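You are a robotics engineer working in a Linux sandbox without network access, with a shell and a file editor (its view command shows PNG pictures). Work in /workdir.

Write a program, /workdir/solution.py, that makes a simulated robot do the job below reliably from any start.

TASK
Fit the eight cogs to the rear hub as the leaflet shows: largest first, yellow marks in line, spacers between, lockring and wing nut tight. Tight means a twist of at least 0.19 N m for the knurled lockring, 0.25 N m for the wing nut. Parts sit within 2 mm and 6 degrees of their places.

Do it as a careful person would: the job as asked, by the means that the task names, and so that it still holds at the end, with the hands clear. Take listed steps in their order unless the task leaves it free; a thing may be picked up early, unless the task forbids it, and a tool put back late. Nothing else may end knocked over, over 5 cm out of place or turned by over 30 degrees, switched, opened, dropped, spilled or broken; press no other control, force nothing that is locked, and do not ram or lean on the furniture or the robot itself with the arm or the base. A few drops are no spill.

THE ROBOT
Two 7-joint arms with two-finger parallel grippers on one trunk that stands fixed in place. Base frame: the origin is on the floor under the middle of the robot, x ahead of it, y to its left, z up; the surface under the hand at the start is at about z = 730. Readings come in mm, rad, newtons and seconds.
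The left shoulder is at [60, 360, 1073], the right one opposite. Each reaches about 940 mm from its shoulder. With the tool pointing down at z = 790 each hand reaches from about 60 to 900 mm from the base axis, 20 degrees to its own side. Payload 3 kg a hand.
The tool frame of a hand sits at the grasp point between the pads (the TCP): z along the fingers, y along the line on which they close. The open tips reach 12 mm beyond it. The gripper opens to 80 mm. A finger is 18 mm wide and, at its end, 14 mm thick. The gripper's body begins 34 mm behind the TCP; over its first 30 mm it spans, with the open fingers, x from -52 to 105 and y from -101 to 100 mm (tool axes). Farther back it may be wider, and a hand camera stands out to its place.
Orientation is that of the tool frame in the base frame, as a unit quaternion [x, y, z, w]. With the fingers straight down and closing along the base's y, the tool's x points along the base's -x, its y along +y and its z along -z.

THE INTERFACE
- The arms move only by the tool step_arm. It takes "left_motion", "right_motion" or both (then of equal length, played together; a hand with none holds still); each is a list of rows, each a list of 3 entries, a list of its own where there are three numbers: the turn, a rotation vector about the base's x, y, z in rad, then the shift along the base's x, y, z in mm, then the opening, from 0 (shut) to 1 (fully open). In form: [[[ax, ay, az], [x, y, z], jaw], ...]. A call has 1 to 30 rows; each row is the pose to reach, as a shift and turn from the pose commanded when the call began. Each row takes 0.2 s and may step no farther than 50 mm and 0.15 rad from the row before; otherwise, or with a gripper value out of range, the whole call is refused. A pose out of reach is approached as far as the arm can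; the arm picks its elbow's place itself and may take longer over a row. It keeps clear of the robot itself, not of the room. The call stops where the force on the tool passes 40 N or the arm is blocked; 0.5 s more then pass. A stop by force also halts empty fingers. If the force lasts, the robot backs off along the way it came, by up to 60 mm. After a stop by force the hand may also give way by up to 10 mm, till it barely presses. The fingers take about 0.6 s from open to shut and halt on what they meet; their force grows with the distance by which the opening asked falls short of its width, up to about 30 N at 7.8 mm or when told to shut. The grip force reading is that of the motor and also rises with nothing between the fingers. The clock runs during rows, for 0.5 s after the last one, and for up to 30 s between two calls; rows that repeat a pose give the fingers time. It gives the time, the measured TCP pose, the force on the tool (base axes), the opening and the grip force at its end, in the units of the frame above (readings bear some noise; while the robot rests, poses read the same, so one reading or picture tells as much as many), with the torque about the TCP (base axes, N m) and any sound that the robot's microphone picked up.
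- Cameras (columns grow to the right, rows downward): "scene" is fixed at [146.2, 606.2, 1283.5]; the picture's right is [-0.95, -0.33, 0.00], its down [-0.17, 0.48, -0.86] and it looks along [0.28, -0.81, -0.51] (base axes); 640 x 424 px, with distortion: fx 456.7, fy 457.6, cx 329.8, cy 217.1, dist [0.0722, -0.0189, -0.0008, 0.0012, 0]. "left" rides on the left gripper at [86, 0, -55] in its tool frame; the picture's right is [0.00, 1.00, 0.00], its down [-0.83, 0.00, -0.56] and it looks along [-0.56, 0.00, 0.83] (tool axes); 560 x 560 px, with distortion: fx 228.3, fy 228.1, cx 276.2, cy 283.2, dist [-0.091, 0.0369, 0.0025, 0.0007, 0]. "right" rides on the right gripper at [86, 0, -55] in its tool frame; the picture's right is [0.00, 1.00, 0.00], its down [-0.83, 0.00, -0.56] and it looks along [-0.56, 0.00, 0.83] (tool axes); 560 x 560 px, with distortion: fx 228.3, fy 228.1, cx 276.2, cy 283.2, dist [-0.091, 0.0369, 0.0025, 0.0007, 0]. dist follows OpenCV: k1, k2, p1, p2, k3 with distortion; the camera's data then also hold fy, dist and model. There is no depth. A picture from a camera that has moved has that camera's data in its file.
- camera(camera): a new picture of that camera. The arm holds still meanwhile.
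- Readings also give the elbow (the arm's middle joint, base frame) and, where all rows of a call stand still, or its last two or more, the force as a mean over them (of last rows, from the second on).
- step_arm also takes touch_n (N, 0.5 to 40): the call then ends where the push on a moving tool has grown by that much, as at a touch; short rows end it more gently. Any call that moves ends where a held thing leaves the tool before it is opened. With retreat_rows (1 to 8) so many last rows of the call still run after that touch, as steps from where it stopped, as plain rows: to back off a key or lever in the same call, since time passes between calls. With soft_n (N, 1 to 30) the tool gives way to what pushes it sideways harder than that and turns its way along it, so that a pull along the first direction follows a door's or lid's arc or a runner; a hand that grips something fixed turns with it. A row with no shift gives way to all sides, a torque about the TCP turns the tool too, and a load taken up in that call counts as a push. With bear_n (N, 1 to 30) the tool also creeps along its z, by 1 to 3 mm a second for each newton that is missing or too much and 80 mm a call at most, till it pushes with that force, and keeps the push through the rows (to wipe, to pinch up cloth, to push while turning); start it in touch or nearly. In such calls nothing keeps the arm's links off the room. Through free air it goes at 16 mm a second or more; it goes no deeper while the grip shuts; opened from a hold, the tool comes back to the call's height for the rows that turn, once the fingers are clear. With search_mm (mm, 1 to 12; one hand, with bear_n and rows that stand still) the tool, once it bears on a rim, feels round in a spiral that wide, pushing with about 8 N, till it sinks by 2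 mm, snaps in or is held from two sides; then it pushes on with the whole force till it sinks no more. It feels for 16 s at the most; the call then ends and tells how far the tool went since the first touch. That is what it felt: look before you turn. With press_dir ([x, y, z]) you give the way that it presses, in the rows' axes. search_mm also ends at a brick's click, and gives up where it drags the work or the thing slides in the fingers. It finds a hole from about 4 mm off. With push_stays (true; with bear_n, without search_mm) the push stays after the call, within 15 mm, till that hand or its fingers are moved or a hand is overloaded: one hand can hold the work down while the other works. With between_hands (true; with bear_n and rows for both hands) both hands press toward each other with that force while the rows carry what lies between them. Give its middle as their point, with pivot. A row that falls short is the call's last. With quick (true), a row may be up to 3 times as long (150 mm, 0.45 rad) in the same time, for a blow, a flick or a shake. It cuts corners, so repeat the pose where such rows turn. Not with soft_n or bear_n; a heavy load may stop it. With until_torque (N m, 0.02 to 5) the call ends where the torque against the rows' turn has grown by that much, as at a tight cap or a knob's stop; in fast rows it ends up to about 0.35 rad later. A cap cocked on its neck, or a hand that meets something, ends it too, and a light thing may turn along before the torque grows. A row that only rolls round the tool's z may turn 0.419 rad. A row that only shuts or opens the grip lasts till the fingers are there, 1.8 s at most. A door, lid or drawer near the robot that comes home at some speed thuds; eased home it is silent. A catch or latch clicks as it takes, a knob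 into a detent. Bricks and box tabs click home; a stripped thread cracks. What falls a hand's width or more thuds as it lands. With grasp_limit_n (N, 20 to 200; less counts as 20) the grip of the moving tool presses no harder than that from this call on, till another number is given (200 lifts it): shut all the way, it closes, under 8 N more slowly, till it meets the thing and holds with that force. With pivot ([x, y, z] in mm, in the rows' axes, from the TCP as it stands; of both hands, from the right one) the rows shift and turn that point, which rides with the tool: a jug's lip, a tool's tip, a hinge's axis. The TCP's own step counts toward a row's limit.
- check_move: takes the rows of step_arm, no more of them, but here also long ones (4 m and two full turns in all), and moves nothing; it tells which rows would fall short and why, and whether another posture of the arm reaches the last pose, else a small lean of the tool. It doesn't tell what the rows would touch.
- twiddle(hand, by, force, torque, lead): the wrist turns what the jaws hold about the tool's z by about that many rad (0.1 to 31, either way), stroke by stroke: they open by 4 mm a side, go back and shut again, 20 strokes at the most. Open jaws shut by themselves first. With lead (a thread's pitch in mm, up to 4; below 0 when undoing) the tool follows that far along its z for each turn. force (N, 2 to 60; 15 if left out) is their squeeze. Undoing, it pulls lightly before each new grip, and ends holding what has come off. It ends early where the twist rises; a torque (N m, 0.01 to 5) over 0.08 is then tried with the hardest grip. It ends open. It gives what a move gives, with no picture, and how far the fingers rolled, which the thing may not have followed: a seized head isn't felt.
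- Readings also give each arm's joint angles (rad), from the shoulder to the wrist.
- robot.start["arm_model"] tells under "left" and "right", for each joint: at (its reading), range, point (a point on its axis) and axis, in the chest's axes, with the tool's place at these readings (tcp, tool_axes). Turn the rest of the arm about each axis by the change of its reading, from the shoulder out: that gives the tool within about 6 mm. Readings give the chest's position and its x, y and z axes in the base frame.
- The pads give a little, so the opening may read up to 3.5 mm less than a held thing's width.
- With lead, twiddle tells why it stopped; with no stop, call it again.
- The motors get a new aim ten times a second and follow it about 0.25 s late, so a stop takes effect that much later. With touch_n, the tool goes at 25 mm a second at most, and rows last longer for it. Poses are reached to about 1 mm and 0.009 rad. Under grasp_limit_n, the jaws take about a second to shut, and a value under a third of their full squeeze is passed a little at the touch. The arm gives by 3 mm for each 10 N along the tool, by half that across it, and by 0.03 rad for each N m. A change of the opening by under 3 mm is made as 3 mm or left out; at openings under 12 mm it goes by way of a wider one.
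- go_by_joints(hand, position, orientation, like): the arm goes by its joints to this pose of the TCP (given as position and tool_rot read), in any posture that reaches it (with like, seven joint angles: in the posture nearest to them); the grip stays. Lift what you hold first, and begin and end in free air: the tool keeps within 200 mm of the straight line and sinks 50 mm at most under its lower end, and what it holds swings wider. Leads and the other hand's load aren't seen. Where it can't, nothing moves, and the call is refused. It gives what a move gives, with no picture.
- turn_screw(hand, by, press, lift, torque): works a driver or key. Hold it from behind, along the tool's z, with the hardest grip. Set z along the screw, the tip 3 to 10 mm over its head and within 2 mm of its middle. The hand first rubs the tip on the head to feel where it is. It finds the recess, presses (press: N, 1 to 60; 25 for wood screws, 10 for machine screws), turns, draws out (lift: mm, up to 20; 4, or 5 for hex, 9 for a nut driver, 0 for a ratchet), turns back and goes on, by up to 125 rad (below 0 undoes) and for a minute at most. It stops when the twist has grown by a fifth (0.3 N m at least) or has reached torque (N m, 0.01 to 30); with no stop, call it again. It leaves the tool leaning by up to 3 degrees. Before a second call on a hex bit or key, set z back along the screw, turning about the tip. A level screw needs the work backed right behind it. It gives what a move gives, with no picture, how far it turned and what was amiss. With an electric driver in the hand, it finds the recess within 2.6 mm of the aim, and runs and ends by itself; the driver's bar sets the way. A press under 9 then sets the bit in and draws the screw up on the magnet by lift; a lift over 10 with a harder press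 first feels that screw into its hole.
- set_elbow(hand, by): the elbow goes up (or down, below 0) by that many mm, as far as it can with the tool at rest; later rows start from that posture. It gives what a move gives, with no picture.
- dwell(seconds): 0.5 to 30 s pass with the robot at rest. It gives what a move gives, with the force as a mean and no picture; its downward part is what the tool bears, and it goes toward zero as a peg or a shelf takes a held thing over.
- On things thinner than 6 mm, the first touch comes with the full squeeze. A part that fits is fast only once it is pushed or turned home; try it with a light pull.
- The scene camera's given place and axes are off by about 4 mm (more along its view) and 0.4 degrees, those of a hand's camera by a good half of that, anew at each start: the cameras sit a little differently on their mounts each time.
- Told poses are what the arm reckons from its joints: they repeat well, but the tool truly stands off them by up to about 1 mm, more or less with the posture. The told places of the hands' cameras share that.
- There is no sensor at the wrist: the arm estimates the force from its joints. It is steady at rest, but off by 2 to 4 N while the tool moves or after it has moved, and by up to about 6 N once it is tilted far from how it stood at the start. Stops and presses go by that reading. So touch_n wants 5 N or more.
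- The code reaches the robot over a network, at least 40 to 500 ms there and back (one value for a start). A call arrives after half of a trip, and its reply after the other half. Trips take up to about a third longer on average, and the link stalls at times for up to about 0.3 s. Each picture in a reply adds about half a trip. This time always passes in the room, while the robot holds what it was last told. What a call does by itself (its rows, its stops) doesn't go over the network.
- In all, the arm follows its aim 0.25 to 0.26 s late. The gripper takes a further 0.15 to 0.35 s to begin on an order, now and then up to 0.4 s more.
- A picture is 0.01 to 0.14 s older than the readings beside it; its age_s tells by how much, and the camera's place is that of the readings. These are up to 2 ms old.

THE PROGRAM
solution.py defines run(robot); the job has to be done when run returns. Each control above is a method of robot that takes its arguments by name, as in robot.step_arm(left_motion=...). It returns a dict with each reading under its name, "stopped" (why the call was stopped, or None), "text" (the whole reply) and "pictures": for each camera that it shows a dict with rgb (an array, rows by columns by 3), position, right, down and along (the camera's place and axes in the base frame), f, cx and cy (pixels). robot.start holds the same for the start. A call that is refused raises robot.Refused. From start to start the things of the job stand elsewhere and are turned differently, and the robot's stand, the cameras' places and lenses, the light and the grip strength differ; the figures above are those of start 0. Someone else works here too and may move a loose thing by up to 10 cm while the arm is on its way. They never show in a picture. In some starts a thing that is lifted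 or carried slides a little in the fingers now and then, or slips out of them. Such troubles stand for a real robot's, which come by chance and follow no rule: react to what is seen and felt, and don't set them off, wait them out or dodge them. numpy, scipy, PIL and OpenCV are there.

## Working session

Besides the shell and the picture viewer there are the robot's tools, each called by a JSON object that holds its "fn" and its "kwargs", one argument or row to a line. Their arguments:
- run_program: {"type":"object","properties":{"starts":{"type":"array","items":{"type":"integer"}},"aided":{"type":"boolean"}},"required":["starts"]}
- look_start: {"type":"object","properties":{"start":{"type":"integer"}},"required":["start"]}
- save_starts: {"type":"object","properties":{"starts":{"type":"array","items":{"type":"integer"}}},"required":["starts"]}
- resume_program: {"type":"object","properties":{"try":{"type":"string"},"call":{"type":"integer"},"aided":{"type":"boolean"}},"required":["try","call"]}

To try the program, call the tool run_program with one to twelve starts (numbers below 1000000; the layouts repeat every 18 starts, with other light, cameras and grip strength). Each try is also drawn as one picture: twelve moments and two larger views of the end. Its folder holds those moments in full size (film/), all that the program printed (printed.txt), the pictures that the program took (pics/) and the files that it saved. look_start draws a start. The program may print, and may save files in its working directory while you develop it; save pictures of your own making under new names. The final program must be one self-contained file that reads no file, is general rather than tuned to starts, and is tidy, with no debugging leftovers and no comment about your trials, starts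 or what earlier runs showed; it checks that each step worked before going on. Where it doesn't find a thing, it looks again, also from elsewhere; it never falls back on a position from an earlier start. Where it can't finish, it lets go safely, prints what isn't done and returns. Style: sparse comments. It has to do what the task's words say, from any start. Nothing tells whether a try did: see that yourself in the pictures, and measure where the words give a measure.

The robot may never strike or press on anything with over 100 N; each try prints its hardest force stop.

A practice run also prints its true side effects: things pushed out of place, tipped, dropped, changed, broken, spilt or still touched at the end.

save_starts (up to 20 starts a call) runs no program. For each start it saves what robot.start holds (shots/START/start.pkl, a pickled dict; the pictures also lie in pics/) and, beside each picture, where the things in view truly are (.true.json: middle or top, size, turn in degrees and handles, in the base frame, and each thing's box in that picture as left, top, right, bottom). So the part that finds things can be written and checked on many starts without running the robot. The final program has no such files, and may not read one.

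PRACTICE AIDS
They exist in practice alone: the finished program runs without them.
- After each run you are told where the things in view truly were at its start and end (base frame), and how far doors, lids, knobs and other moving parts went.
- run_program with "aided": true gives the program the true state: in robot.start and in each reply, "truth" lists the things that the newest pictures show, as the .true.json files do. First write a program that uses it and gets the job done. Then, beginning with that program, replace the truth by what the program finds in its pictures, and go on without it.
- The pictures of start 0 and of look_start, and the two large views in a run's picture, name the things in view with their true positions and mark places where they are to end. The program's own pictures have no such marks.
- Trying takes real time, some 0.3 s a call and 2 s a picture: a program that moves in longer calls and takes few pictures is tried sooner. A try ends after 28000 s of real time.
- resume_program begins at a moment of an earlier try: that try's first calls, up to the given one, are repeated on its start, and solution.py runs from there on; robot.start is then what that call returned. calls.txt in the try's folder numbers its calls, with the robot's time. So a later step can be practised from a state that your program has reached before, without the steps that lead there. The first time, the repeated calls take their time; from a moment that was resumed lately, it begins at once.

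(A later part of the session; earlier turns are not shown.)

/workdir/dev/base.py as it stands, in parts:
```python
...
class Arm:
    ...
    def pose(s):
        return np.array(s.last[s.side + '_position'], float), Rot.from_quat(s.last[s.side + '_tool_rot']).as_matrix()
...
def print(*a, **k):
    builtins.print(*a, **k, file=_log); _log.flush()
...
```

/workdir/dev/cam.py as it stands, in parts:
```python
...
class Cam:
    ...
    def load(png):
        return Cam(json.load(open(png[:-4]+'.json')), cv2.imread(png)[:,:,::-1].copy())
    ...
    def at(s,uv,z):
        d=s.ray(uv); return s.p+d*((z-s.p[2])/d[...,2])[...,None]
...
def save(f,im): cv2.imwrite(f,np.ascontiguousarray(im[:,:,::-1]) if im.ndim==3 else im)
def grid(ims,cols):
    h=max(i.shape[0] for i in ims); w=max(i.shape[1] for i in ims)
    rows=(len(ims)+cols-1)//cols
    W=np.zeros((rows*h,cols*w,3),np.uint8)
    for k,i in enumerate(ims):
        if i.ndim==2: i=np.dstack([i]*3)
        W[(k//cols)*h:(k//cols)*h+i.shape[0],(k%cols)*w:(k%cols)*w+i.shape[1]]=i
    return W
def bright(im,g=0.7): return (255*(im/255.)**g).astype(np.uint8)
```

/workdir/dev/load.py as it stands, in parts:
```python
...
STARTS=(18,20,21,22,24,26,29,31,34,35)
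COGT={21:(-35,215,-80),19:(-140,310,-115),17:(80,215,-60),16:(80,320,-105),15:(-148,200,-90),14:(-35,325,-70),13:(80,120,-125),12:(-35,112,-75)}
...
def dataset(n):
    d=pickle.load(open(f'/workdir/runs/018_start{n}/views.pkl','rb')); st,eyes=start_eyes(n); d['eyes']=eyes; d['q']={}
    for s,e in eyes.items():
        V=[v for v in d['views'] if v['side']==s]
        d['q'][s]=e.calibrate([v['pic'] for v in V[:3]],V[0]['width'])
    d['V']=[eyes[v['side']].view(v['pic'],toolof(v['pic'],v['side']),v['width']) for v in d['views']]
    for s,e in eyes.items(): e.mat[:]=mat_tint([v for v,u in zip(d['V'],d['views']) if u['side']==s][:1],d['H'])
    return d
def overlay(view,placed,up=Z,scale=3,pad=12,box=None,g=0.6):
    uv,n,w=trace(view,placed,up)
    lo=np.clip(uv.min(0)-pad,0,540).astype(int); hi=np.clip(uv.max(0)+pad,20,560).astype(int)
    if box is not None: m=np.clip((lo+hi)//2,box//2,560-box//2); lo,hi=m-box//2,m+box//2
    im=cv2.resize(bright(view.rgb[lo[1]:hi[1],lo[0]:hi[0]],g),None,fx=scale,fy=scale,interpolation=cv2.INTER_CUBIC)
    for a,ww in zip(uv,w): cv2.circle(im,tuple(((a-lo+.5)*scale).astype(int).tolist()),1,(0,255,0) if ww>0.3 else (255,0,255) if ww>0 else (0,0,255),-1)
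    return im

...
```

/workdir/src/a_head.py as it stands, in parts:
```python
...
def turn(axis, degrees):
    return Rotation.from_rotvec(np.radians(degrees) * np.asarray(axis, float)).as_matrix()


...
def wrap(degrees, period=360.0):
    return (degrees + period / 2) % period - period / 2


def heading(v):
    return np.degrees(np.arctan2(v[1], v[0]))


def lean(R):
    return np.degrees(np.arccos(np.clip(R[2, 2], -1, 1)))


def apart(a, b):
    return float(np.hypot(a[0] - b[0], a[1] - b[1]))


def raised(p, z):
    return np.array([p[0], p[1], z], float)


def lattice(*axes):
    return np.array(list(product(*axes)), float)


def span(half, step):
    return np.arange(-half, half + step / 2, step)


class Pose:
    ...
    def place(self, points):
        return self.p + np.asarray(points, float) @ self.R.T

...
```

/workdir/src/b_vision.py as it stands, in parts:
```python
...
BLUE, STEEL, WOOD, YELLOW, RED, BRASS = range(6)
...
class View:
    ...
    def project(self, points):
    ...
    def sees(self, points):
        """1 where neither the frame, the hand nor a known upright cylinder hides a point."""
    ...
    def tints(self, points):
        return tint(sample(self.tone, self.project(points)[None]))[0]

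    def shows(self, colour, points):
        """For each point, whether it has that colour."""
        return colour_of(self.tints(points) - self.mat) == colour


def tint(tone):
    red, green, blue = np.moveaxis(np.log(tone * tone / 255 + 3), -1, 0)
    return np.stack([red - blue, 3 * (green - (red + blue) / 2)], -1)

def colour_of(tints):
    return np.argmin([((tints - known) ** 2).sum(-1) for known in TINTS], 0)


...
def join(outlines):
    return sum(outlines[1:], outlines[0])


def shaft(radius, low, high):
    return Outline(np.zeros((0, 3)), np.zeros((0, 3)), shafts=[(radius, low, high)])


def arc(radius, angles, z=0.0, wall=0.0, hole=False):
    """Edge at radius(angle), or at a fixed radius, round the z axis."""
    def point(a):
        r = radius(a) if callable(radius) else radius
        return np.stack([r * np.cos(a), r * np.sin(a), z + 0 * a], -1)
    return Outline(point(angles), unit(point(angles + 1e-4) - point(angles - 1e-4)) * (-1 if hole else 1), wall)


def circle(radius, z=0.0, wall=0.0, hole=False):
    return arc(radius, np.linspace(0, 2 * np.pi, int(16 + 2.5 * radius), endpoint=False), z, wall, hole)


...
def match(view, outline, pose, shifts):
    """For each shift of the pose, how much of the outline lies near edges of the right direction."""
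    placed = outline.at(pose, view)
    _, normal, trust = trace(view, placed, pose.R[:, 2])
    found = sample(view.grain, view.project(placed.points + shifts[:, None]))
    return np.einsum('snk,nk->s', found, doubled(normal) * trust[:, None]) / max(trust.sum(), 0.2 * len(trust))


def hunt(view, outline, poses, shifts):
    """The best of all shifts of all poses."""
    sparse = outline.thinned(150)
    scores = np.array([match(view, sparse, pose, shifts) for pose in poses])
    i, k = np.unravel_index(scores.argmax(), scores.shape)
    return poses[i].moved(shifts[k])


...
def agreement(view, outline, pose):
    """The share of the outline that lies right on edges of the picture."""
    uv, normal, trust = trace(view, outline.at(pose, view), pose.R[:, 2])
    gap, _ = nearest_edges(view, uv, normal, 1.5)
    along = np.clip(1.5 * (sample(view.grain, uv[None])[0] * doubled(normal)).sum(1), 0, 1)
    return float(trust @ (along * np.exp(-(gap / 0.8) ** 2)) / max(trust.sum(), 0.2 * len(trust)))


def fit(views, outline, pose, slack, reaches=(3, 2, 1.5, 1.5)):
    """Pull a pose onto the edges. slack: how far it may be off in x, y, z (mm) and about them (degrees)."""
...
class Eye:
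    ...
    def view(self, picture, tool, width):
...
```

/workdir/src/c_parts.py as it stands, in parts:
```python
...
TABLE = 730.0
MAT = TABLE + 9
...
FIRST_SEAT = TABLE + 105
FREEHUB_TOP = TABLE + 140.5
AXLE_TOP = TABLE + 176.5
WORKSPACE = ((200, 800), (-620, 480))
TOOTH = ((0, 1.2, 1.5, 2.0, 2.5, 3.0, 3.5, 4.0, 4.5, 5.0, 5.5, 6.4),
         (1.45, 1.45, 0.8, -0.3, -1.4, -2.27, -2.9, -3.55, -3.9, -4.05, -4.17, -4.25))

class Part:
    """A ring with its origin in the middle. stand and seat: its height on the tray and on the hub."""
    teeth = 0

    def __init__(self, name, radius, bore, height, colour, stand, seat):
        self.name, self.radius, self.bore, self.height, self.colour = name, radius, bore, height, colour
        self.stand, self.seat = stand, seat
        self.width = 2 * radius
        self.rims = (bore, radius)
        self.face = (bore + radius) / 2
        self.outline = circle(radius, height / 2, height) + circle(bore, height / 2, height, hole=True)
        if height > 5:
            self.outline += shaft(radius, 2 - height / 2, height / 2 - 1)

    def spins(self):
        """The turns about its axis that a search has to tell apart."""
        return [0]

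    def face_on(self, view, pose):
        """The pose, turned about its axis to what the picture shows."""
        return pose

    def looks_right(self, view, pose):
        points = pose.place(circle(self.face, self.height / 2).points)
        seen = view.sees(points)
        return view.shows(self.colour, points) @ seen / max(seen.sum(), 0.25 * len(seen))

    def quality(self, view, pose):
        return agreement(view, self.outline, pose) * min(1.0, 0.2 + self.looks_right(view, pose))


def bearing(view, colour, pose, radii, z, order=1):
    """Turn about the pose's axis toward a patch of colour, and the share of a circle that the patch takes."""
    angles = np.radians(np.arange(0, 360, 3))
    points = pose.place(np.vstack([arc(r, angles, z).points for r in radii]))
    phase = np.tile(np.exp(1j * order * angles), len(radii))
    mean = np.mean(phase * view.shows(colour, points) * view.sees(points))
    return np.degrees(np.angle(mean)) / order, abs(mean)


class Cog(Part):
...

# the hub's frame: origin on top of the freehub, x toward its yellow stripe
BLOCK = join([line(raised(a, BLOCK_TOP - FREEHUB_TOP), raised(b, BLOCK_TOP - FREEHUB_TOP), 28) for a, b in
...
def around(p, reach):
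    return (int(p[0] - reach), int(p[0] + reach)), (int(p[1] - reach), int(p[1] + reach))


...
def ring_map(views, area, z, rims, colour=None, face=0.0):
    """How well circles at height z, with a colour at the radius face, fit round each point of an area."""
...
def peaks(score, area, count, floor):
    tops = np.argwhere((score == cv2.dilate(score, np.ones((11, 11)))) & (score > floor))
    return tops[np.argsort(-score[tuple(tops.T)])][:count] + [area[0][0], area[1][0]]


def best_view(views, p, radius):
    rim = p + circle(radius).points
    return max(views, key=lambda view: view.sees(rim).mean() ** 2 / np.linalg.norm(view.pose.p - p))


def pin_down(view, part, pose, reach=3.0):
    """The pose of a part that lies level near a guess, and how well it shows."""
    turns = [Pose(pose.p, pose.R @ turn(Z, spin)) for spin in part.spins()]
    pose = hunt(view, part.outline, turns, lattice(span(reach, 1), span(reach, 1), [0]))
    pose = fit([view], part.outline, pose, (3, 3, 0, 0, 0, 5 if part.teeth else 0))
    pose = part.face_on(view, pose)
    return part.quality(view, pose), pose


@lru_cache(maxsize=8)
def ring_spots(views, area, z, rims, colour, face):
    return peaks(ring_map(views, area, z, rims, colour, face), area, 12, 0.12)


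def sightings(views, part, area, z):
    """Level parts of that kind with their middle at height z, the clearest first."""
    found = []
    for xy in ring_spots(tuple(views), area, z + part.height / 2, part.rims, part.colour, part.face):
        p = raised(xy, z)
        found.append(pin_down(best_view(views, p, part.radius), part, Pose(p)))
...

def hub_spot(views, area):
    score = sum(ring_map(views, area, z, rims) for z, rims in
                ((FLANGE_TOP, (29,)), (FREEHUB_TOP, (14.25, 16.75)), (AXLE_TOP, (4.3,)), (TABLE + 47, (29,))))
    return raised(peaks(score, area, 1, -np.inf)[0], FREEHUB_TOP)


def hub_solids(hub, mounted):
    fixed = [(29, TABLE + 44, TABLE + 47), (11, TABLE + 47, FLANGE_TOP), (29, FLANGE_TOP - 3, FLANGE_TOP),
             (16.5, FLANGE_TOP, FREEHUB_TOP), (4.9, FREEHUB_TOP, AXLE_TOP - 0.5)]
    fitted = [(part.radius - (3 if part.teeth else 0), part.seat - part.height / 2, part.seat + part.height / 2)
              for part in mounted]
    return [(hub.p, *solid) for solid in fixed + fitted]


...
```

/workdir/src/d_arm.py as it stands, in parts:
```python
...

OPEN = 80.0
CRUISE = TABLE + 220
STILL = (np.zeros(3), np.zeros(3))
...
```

```bash
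cd /workdir; cat > /tmp/v.py <<'E'
exec(open('/workdir/dev/load.py').read())
d=dataset(22); V=d['V']; p=Pose([265,-247,739],turn(Y,90)); ims=[]
for i in (1,3,8,11,13,14):
    v=V[i]; u=v.project(p.p).astype(int); print(i,u,v.pose.p); u=np.clip(u,40,520)
    ims.append(cv2.resize(bright(v.rgb[u[1]-40:u[1]+40,u[0]-40:u[0]+40]),None,fx=5,fy=5,interpolation=cv2.INTER_CUBIC))
save('/tmp/a.png',grid(ims,3)); print(d['H'])
E
python3 /tmp/v.py; python3 - <<'E'
import json,glob
for f in glob.glob('/workdir/shots/4/**/*.true.json',recursive=True)+glob.glob('/workdir/shots/22/**/*.true.json',recursive=True):
    d=json.load(open(f)); L=d if isinstance(d,list) else d.get('things',d)
    print(f,[t for t in L if 'sleeve' in str(t)][:1])
E
```

```text
1 [277 124] [ 542.79 -249.93 1128.09]
3 [358  91] [ 493.29 -345.23  998.49]
8 [204 104] [ 492.89 -153.93 1018.39]
11 [ 21 153] [ 258.07 -125.92  859.53]
13 [184 227] [ 331.27 -285.79  901.89]
14 [246 294] [ 304.67 -229.09 1048.69]
[480. -65.   0.]
/workdir/shots/4/pics/000_scene.true.json [{'name': 'axle sleeve', 'centre': [265.0, -247.0, 739.0], 'size': [18.0, 18.0, 18.0], 'yaw': 88.0, 'tilt': 90, 'foot_top_z': [728.0, 749.0], 'box': [234, 357, 251, 374]}]
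/workdir/shots/4/pics/000_right.true.json [{'name': 'axle sleeve', 'centre': [265.0, -247.0, 739.0], 'size': [18.0, 18.0, 18.0], 'yaw': 88.0, 'tilt': 90, 'foot_top_z': [728.0, 749.0]}]
/workdir/shots/4/pics/000_left.true.json [{'name': 'axle sleeve', 'centre': [265.0, -247.0, 739.0], 'size': [18.0, 18.0, 18.0], 'yaw': 88.0, 'tilt': 90, 'foot_top_z': [728.0, 749.0]}]
```

View /tmp/a.png

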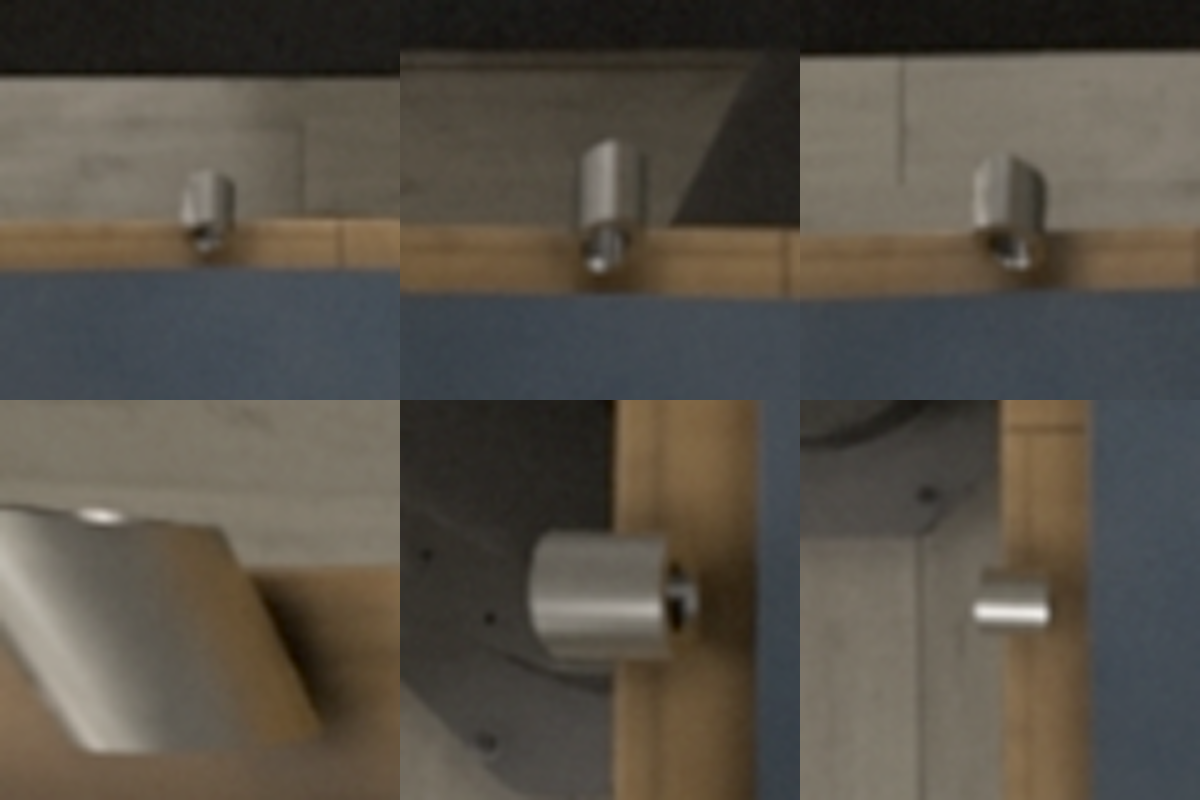

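```bash
cd /workdir; python3 - <<'E'
p='src/c_parts.py'; s=open(p).read()
a=s.index('class Part:'); b=s.index("# the hub's frame")
new='''class Part:
    """A ring with its origin in the middle. stand and seat: its height on the tray and on the hub."""
    teeth = 0
    holds = ((0, 9.0),)  # lean of the hand, and height of the TCP over the middle
    stroke = 0.0

    def __init__(self, name, radius, bore, height, colour, stand, seat):
        self.name, self.radius, self.bore, self.height, self.colour = name, radius, bore, height, colour
        self.stand, self.seat = stand, seat
        self.width = 2 * radius
        self.rims = (bore, radius)
        self.face = (bore + radius) / 2
        self.entry = (FREEHUB_TOP if bore > 8 else AXLE_TOP) + height / 2
        self.outline = circle(radius, height / 2, height) + circle(bore, height / 2, height, hole=True)
        if height > 5:
            self.outline += shaft(radius, 2 - height / 2, height / 2 - 1)

    def edges(self, pose):
        return self.outline

    def spins(self, pose):
        """The turns about the upright that a search has to tell apart."""
        return [0]

    def face_on(self, view, pose):
        """The pose, turned about its axis to what the picture shows."""
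        return pose

    def looks_right(self, view, pose):
        return view.share(self.colour, pose.place(circle(self.face, self.height / 2).points))

    def quality(self, view, pose):
        edges = self.edges(pose)
        shape = (agreement(view, edges, pose) + match(view, edges, pose, np.zeros((1, 3)))[0]) / 2
        return shape * min(1.0, 0.2 + self.looks_right(view, pose))

    def guesses(self, views, area, z):
        return [Pose(raised(xy, z)) for xy in ring_spots(views, area, z + self.height / 2, self.rims, self.colour, self.face)]

    def grip_yaws(self, pose):
        return pose.yaw + np.arange(0, 360, 15)

    def support(self, pose):
        """What it lies on in the tray, as upright cylinders (middle, radius, top)."""
        return []

    def bulk(self, pose):
        return [(pose.p, self.radius, pose.p[2] + self.height / 2)]


def bearing(view, colour, pose, radii, z, order=1):
    """Turn about the pose's axis toward a patch of colour, and the share of a circle that the patch takes."""
    angles = np.radians(np.arange(0, 360, 3))
    points = pose.place(np.vstack([arc(r, angles, z).points for r in radii]))
    phase = np.tile(np.exp(1j * order * angles), len(radii))
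    mean = np.mean(phase * view.shows(colour, points) * view.sees(points))
    return np.degrees(np.angle(mean)) / order, abs(mean)


class Cog(Part):
    """x runs along the yellow mark."""

    def __init__(self, teeth, seat):
        radius, pitch = 6.35 / np.sin(np.pi / teeth), 2 * np.pi / teeth
        super().__init__(f'{teeth}-tooth cog', radius + 1.45, 16.5, 1.6, STEEL, TABLE + 32, seat)
        self.teeth, self.width = teeth, 2 * self.radius * np.cos(np.radians(10))
        self.rims, self.face = (16.5,), 19.0
        self.holds = ((0, -8.8),) if self.width > OPEN else ((34, 7.5),) if seat < FREEHUB_TOP - 7 else ((0, 9.5),)

        def rim(a):
            return radius + np.interp(abs(wrap(a - np.pi / 2, pitch)) * radius, *TOOTH)
        flank = np.array([0.5, 1.75, 2.2, 2.7, 3.3, 4.2, 5.2]) / radius
        flank = np.hstack([-flank[::-1], flank, pitch / 2])
        splines = np.arange(9)[:, None] * 40.0
        self.outline = (arc(rim, (np.pi / 2 + np.arange(teeth)[:, None] * pitch + flank).ravel(), 0.8, 1.6)
                        + arc(16, np.radians(splines + [-3, 3]).ravel(), 0.8, 1.6, hole=True)
                        + arc(17, np.radians(splines + [14, 20, 26]).ravel(), 0.8, 1.6, hole=True))

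    def spins(self, pose):
        return np.arange(-3, 4) * 360 / self.teeth / 7

    def yellowness(self, view, pose):
        """How yellow the face is toward each tooth's turn, against the rest of it."""
        angles = np.arange(self.teeth) * 2 * np.pi / self.teeth
        points = pose.place(np.vstack([arc(r, angles, 0.8).points for r in np.linspace(18, self.radius - 6.5, 4)]))
        green = view.tints(points)[:, 1].reshape(4, -1)
        return ((green - np.median(green)) * view.sees(points).reshape(4, -1)).mean(0)

    def face_on(self, view, pose):
        return Pose(pose.p, pose.R @ turn(Z, self.yellowness(view, pose).argmax() * 360 / self.teeth))

    def grip_yaws(self, pose):
        return pose.yaw + np.arange(0, 360, 10 if self.width > OPEN else 20)

    def support(self, pose):
        return [(pose.p, 20, pose.p[2] - 1), (pose.p, 15, pose.p[2] + 5)]


class Spacer(Part):
    """On the tray, x runs along the bar that it lies on."""

    def __init__(self, number, seat):
        super().__init__(f'spacer {number}', 21, 17.5, 3, RED, TABLE + 26.5, seat)
        self.holds = ((34, 7.5),) if seat < FREEHUB_TOP - 7 else ((0, 9.0),)

    def face_on(self, view, pose):
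        return Pose(pose.p, pose.R @ turn(Z, bearing(view, WOOD, pose, (9, 12), -1.5, 2)[0]))

    def support(self, pose):
        return [(p, 7, pose.p[2] - 1.5) for p in pose.place(lattice((-17, -6, 6, 17), [0], [0]))]


class Lockring(Part):
    holds = ((0, 9.5),)
    stroke = 5.3


class Sleeve(Part):
    """It stands, or it lies with x up."""
    holds = ((20, 10.0), (34, 10.0), (50, 10.0), (0, 9.0))
    ends = np.radians(np.arange(-70, 71, 10))
    on_side = arc(9, ends, 9) + arc(9, ends, -9) + shaft(9, -8, 8) + shaft(9, -7, 7)

    def edges(self, pose):
        return self.on_side if toppled(pose) else self.outline

    def spins(self, pose):
        return np.arange(0, 180, 10) if toppled(pose) else [0]

    def looks_right(self, view, pose):
        if toppled(pose):
            return view.share(STEEL, pose.place(lattice([8.5], (-3, 0, 3), span(6, 2))))
        return super().looks_right(view, pose) - view.share(WOOD, pose.place(circle(2.5, 9).points))

    def guesses(self, views, area, z):
        lying = [Pose(raised(xy, z), turn(Y, -90)) for xy in ring_spots(views, area, z, (9.5, 10.5), STEEL, 4.0)]
        return super().guesses(views, area, z) + lying

    def grip_yaws(self, pose):
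        return heading(pose.R[:, 2]) + np.array([0, 180]) if toppled(pose) else super().grip_yaws(pose)


class Washer(Part):
    holds = ((0, 8.5), (20, 8.5))

    def support(self, pose):
        return [(pose.p, 7, pose.p[2] + 5)]


class WingNut(Part):
    """x runs along the wings."""
    holds = ((0, 8.5), (20, 11.0), (34, 11.0))
    stroke = np.pi

    def face_on(self, view, pose):
        return Pose(pose.p, pose.R @ turn(Z, bearing(view, BRASS, pose, (15, 18, 21, 24), 9, 2)[0]))

    def grip_yaws(self, pose):
        return pose.yaw + np.array([0, 180])

    def bulk(self, pose):
        return [(p, 10, pose.p[2] + 16) for p in pose.place(lattice((-18, 0, 18), [0], [0]))]


def toppled(pose):
    return lean(pose.R) > 60


COGS = [Cog(teeth, FIRST_SEAT + 4.6 * k) for k, teeth in enumerate((21, 19, 17, 16, 15, 14, 13, 12))]
SPACERS = [Spacer(k + 1, FIRST_SEAT + 2.3 + 4.6 * k) for k in range(7)]
LOCKRING = Lockring('lockring', 20.3, 10.2, 14, STEEL, MAT + 7, TABLE + 142)
SLEEVE = Sleeve('sleeve', 9, 5.1, 18, STEEL, MAT + 9, TABLE + 151.5)
WASHER = Washer('washer', 11, 5.2, 2, STEEL, TABLE + 22, TABLE + 161.5)
NUT = WingNut('wing nut', 10, 5, 12, BRASS, MAT + 6, TABLE + 168.5)
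ORDER = [part for pair in zip(COGS, SPACERS) for part in pair] + [COGS[-1], LOCKRING, SLEEVE, WASHER, NUT]

'''
s=s[:a]+new+s[b:]
s=s.replace("WORKSPACE =","OPEN = 80.0\nWORKSPACE =")
a=s.index('def pin_down'); b=s.index('def hub_spot')
s=s[:a]+'''def pin_down(view, part, pose, reach=3.0):
    """How well a part shows near a guess at the right height, and its pose."""
    turns = [Pose(pose.p, turn(Z, spin) @ pose.R) for spin in part.spins(pose)]
    pose = hunt(view, part.edges(pose), turns, lattice(span(reach, 1), span(reach, 1), [0]))
    pose = fit([view], part.edges(pose), pose, (3, 3, 0, 0, 0, 5 if len(turns) > 1 else 0))
    pose = part.face_on(view, pose)
    return part.quality(view, pose), pose


@lru_cache(maxsize=8)
def ring_spots(views, area, z, rims, colour, face):
    return peaks(ring_map(views, area, z, rims, colour, face), area, 10, 0.12)


def sightings(views, part, area, z):
    return [pin_down(best_view(views, pose.p, part.radius), part, pose) for pose in part.guesses(tuple(views), area, z)]


'''+s[b:]
open(p,'w').write(s)
p='src/d_arm.py'; s=open(p).read(); s=s.replace("OPEN = 80.0\n",""); open(p,'w').write(s)
p='src/b_vision.py'; s=open(p).read()
s=s.replace('''        return colour_of(self.tints(points) - self.mat) == colour
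''','''        return colour_of(self.tints(points) - self.mat) == colour

    def share(self, colour, points):
        seen = self.sees(points)
        return float(self.shows(colour, points) @ seen / max(seen.sum(), 0.25 * len(seen)))
''')
open(p,'w').write(s)
E
cat > /tmp/t.py <<'E'
exec(open('/workdir/dev/load.py').read())
import time
tr=pickle.load(open('/tmp/truth.pkl','rb'))
for n in STARTS:
    d=dataset(n); V=d['V']; H=d['H']; t=time.time(); mid=[V[i] for i in (2,3,4,8)]
    for v in V: v.solids=hub_solids(Pose(H),[])
    area=((int(H[0]-240),int(H[0]+170)),(int(H[1]-400),int(H[1]+420))); out=[]
    S=lambda part,z=None,mid=mid,area=area: sorted(sightings(mid,part,area,z or part.stand),key=lambda f:-f[0])
    for c in COGS:
        f=S(c); x,y,a=COGT[c.teeth]
        out.append('%d:%.2f/%.2f%s'%(c.teeth,f[0][0],f[1][0],'' if apart(f[0][1].p,H+[x,y,0])<4 and abs(wrap(f[0][1].yaw-a+90))<4 else ' BAD'))
    f=S(SPACERS[0]); print(n,' '.join(out),'sp',' '.join('%.2f'%q for q,p in f[5:8])); s='   '
    for part,p0,z in ((LOCKRING,tr[n]['ring'],0),(SLEEVE,d['sleeve'],0),(SLEEVE,d['sleeve'],739),(WASHER,H+[-140,-60,0],0),(NUT,tr[n]['nut'],0)):
        f=S(part,z); s+=' | '+part.name[:4]+' '+' '.join('%.2f%s%s'%(q,'*' if apart(p.p,p0)<5 else '','L' if toppled(p) else '') for q,p in f[:4 if part is SLEEVE else 2])
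    print(s,'t%.1f'%(time.time()-t))
    s='    close'
    for part,p0,i in ((COGS[7],H+[-35,112,0],6),(COGS[0],H+[-35,215,0],7),(LOCKRING,tr[n]['ring'],10),(WASHER,H+[-140,-60,0],11),(SLEEVE,H+[-140,-60,0],11),(SPACERS[0],H+[-5,-245,0],12),(NUT,tr[n]['nut'],13),(SLEEVE,d['sleeve'],14),(WASHER,d['sleeve'],14)):
        f=S(part,739 if n==22 and i==14 else 0,[V[i]],around(p0,110)); s+=' | '+part.name[:4]+' '+' '.join('%.2f%s%s'%(q,'*' if apart(p.p,p0)<5 else '','L' if toppled(p) else '') for q,p in f[:2])
    print(s)
E
python3 /tmp/t.py
```

```text
18 21:0.65/0.22 19:0.60/0.27 17:0.61/0.37 16:0.63/0.41 15:0.64/0.43 14:0.64/0.36 13:0.64/0.40 12:0.67/0.45 sp 0.70 0.68
    | lock 0.62* 0.29 | slee 0.58* 0.47L 0.44L 0.39L | slee 0.50 0.46L 0.44L 0.38L | wash 0.63 0.46* | wing 0.72* t6.2
    close | 12-t 0.56* 0.43 | 21-t 0.60* 0.20 | lock 0.69* 0.19 | wash 0.88* 0.59 | slee 0.42L 0.41L | spac 0.86 0.84 | wing 0.85* | slee 0.69* 0.57L | wash 0.72 0.38*
20 21:0.67/0.24 19:0.67/0.31 17:0.62/0.40 16:0.66/0.45 15:0.68/0.43 14:0.69/0.38 13:0.64/0.42 12:0.71/0.44 sp 0.72 0.71
    | lock 0.78* 0.32 | slee 0.86* 0.52L 0.51*L 0.48L | slee 0.79* 0.50*L 0.42L 0.37L | wash 0.61 0.57* | wing 0.68* t6.6
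    close | 12-t 0.60* 0.10 | 21-t 0.64* 0.32 | lock 0.70* 0.44 | wash 0.93* 0.21 | slee 0.44L 0.40L | spac 0.88 0.82 | wing 0.82* | slee 0.85* 0.42*L | wash 0.57* 0.16
21 21:0.66/0.24 19:0.62/0.34 17:0.63/0.39 16:0.66/0.42 15:0.68/0.43 14:0.67/0.41 13:0.66/0.42 12:0.68/0.45 sp 0.66 0.65
    | lock 0.77* 0.34 | slee 0.64* 0.45*L 0.43L 0.35L | slee 0.58 0.43L 0.41L 0.40L | wash 0.61 0.59* | wing 0.67* t6.1
    close | 12-t 0.60* 0.01 | 21-t 0.68* 0.29 | lock 0.63* 0.28 | wash 0.87* 0.19 | slee 0.39*L 0.35L | spac 0.81 0.79 | wing 0.75* | slee 0.82* 0.44*L | wash 0.53* 0.32
22 21:0.62/0.26 19:0.61/0.27 17:0.61/0.39 16:0.66/0.39 15:0.61/0.42 14:0.66/0.37 13:0.65/0.39 12:0.67/0.45 sp 0.70 0.68
    | lock 0.80* 0.29 | slee 0.44L 0.39L 0.30L 0.29L | slee 0.41L 0.39L 0.36L 0.35L | wash 0.57* 0.28 | wing 0.76* t5.8
    close | 12-t 0.63* 0.09 | 21-t 0.67* 0.27 | lock 0.74* 0.25 | wash 0.90* 0.23 | slee 0.46L 0.40L | spac 0.85 0.83 | wing 0.83* | slee 0.63L 0.44L | wash 0.24 0.22
24 21:0.60/0.22 19:0.56/0.29 17:0.53/0.34 16:0.55/0.38 15:0.56/0.39 14:0.62/0.35 13:0.55/0.39 12:0.61/0.40 sp 0.80 0.79
    | lock 0.68* 0.27 | slee 0.80* 0.51L 0.47L 0.43L | slee 0.74 0.43L 0.41L 0.36L | wash 0.69 0.65* | wing 0.74* t6.2
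    close | 12-t 0.55* 0.03 | 21-t 0.60* 0.30 | lock 0.79* | wash 0.95* 0.22 | slee 0.44*L 0.44L | spac 0.90 0.87* | wing 0.87* | slee 0.85* 0.44*L | wash 0.56* 0.24
26 21:0.67/0.23 19:0.66/0.30 17:0.66/0.40 16:0.68/0.46 15:0.68/0.46 14:0.70/0.41 13:0.67/0.43 12:0.69/0.49 sp 0.66 0.64
    | lock 0.81* 0.32 | slee 0.80* 0.55*L 0.38L 0.38L | slee 0.74* 0.42L 0.41L 0.40L | wash 0.65 0.46* | wing 0.68* t5.9
    close | 12-t 0.60* 0.09 | 21-t 0.68* 0.38 | lock 0.65* 0.16 | wash 0.88* 0.21 | slee 0.39L 0.38L | spac 0.85 0.78 | wing 0.70* | slee 0.87* 0.46L | wash 0.62* 0.18
29 21:0.61/0.21 19:0.57/0.31 17:0.59/0.36 16:0.62/0.36 15:0.58/0.41 14:0.59/0.37 13:0.62/0.38 12:0.62/0.45 sp 0.80 0.77
    | lock 0.78* 0.24 | slee 0.51*L 0.51* 0.42L 0.36L | slee 0.51*L 0.45* 0.42L 0.41L | wash 0.62 0.60* | wing 0.77* t6.1
    close | 12-t 0.58* 0.33 | 21-t 0.62* 0.30 | lock 0.80* 0.28 | wash 0.94* 0.24 | slee 0.66L 0.46L | spac 0.90 0.88 | wing 0.68* | slee 0.86* 0.42*L | wash 0.47* 0.27
31 21:0.66/0.25 19:0.65/0.30 17:0.62/0.39 16:0.66/0.44 15:0.69/0.42 14:0.68/0.41 13:0.65/0.40 12:0.69/0.45 sp 0.68 0.67
    | lock 0.77* 0.32 | slee 0.44* 0.44L 0.43L 0.40*L | slee 0.47L 0.45L 0.41L 0.41* | wash 0.50* 0.48 | wing 0.61* t5.9
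    close | 12-t 0.61* 0.41 | 21-t 0.67* 0.32 | lock 0.74 0.32 | wash 0.87* 0.21 | slee 0.50 0.42L | spac 0.83 0.81 | wing 0.74* | slee 0.83* 0.41*L | wash 0.62 0.49*
34 21:0.64/0.24 19:0.61/0.29 17:0.63/0.40 16:0.66/0.46 15:0.65/0.41 14:0.65/0.37 13:0.65/0.41 12:0.68/0.46 sp 0.75 0.74
    | lock 0.81* 0.25 | slee 0.87* 0.46*L 0.38L 0.37L | slee 0.79* 0.45*L 0.33L 0.32L | wash 0.64 0.56* | wing 0.73* t6.1
    close | 12-t 0.63* 0.06 | 21-t 0.64* 0.27 | lock 0.75* 0.29 | wash 0.94* 0.20 | slee 0.71L 0.45*L | spac 0.89 0.83 | wing 0.84* | slee 0.84* 0.44L | wash 0.56* 0.23
35 21:0.58/0.18 19:0.52/0.26 17:0.57/0.37 16:0.61/0.35 15:0.55/0.41 14:0.60/0.36 13:0.61/0.38 12:0.62/0.44 sp 0.67 0.67
    | lock 0.77* 0.26 | slee 0.48L 0.47L 0.46L 0.44L | slee 0.46L 0.38L 0.36L 0.32 | wash 0.51* 0.41 | wing 0.78* t6.1
    close | 12-t 0.55* 0.09 | 21-t 0.62* 0.23 | lock 0.71* 0.19 | wash 0.86* 0.21 | slee 0.63L 0.44*L | spac 0.79 0.78* | wing 0.79* | slee 0.84* 0.40*L | wash 0.52* 0.23
```

```bash
cd /workdir; cat > /tmp/t2.py <<'E'
exec(open('/workdir/dev/load.py').read())
ims=[]
def S(V,area,z): return sorted(sightings(V,SLEEVE,area,z),key=lambda f:-f[0])
d=dataset(22); V=d['V']
for i in (13,14,3,8):
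    f=S([V[i]],around((300,-250),110),739); print(i,[(round(q,2),p.p,round(heading(p.R[:,2]))) for q,p in f[:3]])
    q,p=pin_down(V[i],SLEEVE,Pose([265,-247,739],turn(Y,-90))); print('  true',q,p.p,heading(p.R[:,2]),SLEEVE.looks_right(V[i],p))
    ims.append(overlay(V[i],SLEEVE.edges(p).at(p,V[i]),p.R[:,2],scale=5,box=70))
for n,i,c in ((29,11,(-140,-60,0)),(34,11,(-140,-60,0)),(35,11,(-140,-60,0)),(18,14,(-171,39,0))):
    d=dataset(n); v=d['V'][i]; q,p=[f for f in S([v],around(d['H']+c,110),748) if toppled(f[1])][0]; print(n,q,p.p-d['H'])
    ims.append(overlay(v,SLEEVE.edges(p).at(p,v),p.R[:,2],scale=5,box=70))
save('/tmp/a.png',grid(ims,4))
E
python3 /tmp/t2.py
```

```text
13 [(np.float64(0.65), array([ 266.88, -245.46,  739.  ]), 178), (np.float64(0.42), array([ 260.03, -266.02,  739.  ]), 179), (np.float64(0.41), array([ 222.57, -161.14,  739.  ]), -50)]
  true 0.6540368045916704 [ 266.9  -245.46  739.  ] 177.70387238076626 1.0
14 [(np.float64(0.44), array([ 253.91, -180.68,  739.  ]), -89), (np.float64(0.41), array([ 253.86, -175.37,  739.  ]), -90), (np.float64(0.37), array([ 200.13, -191.61,  739.  ]), 179)]
  true 0.34006978634695584 [ 267.9  -242.34  739.  ] 178.58629800962174 0.9523809552192688
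3 [(np.float64(0.36), array([ 244.85, -228.  ,  739.  ]), -28), (np.float64(0.31), array([ 214.8 , -358.97,  739.  ]), -89), (np.float64(0.28), array([ 259.98, -215.53,  739.  ]), -113)]
  true 0.48994426564648774 [ 267.64 -245.81  739.  ] -4.460251029201977 1.0
8 [(np.float64(0.35), array([ 258.62, -153.53,  739.  ]), -90), (np.float64(0.33), array([ 260.51, -225.2 ,  739.  ]), -90), (np.float64(0.32), array([ 261.1 , -262.47,  739.  ]), -89)]
  true 0.5170602254337846 [ 268.07 -245.18  739.  ] -179.87998636883006 1.0
29 0.6606296816299468 [-252.41  -82.2   748.  ]
34 0.705127480471308 [-233.33   47.75  748.  ]
35 0.6323625159990673 [-234.3    50.26  748.  ]
18 0.5651817075193238 [-224.21   -7.32  748.  ]
```

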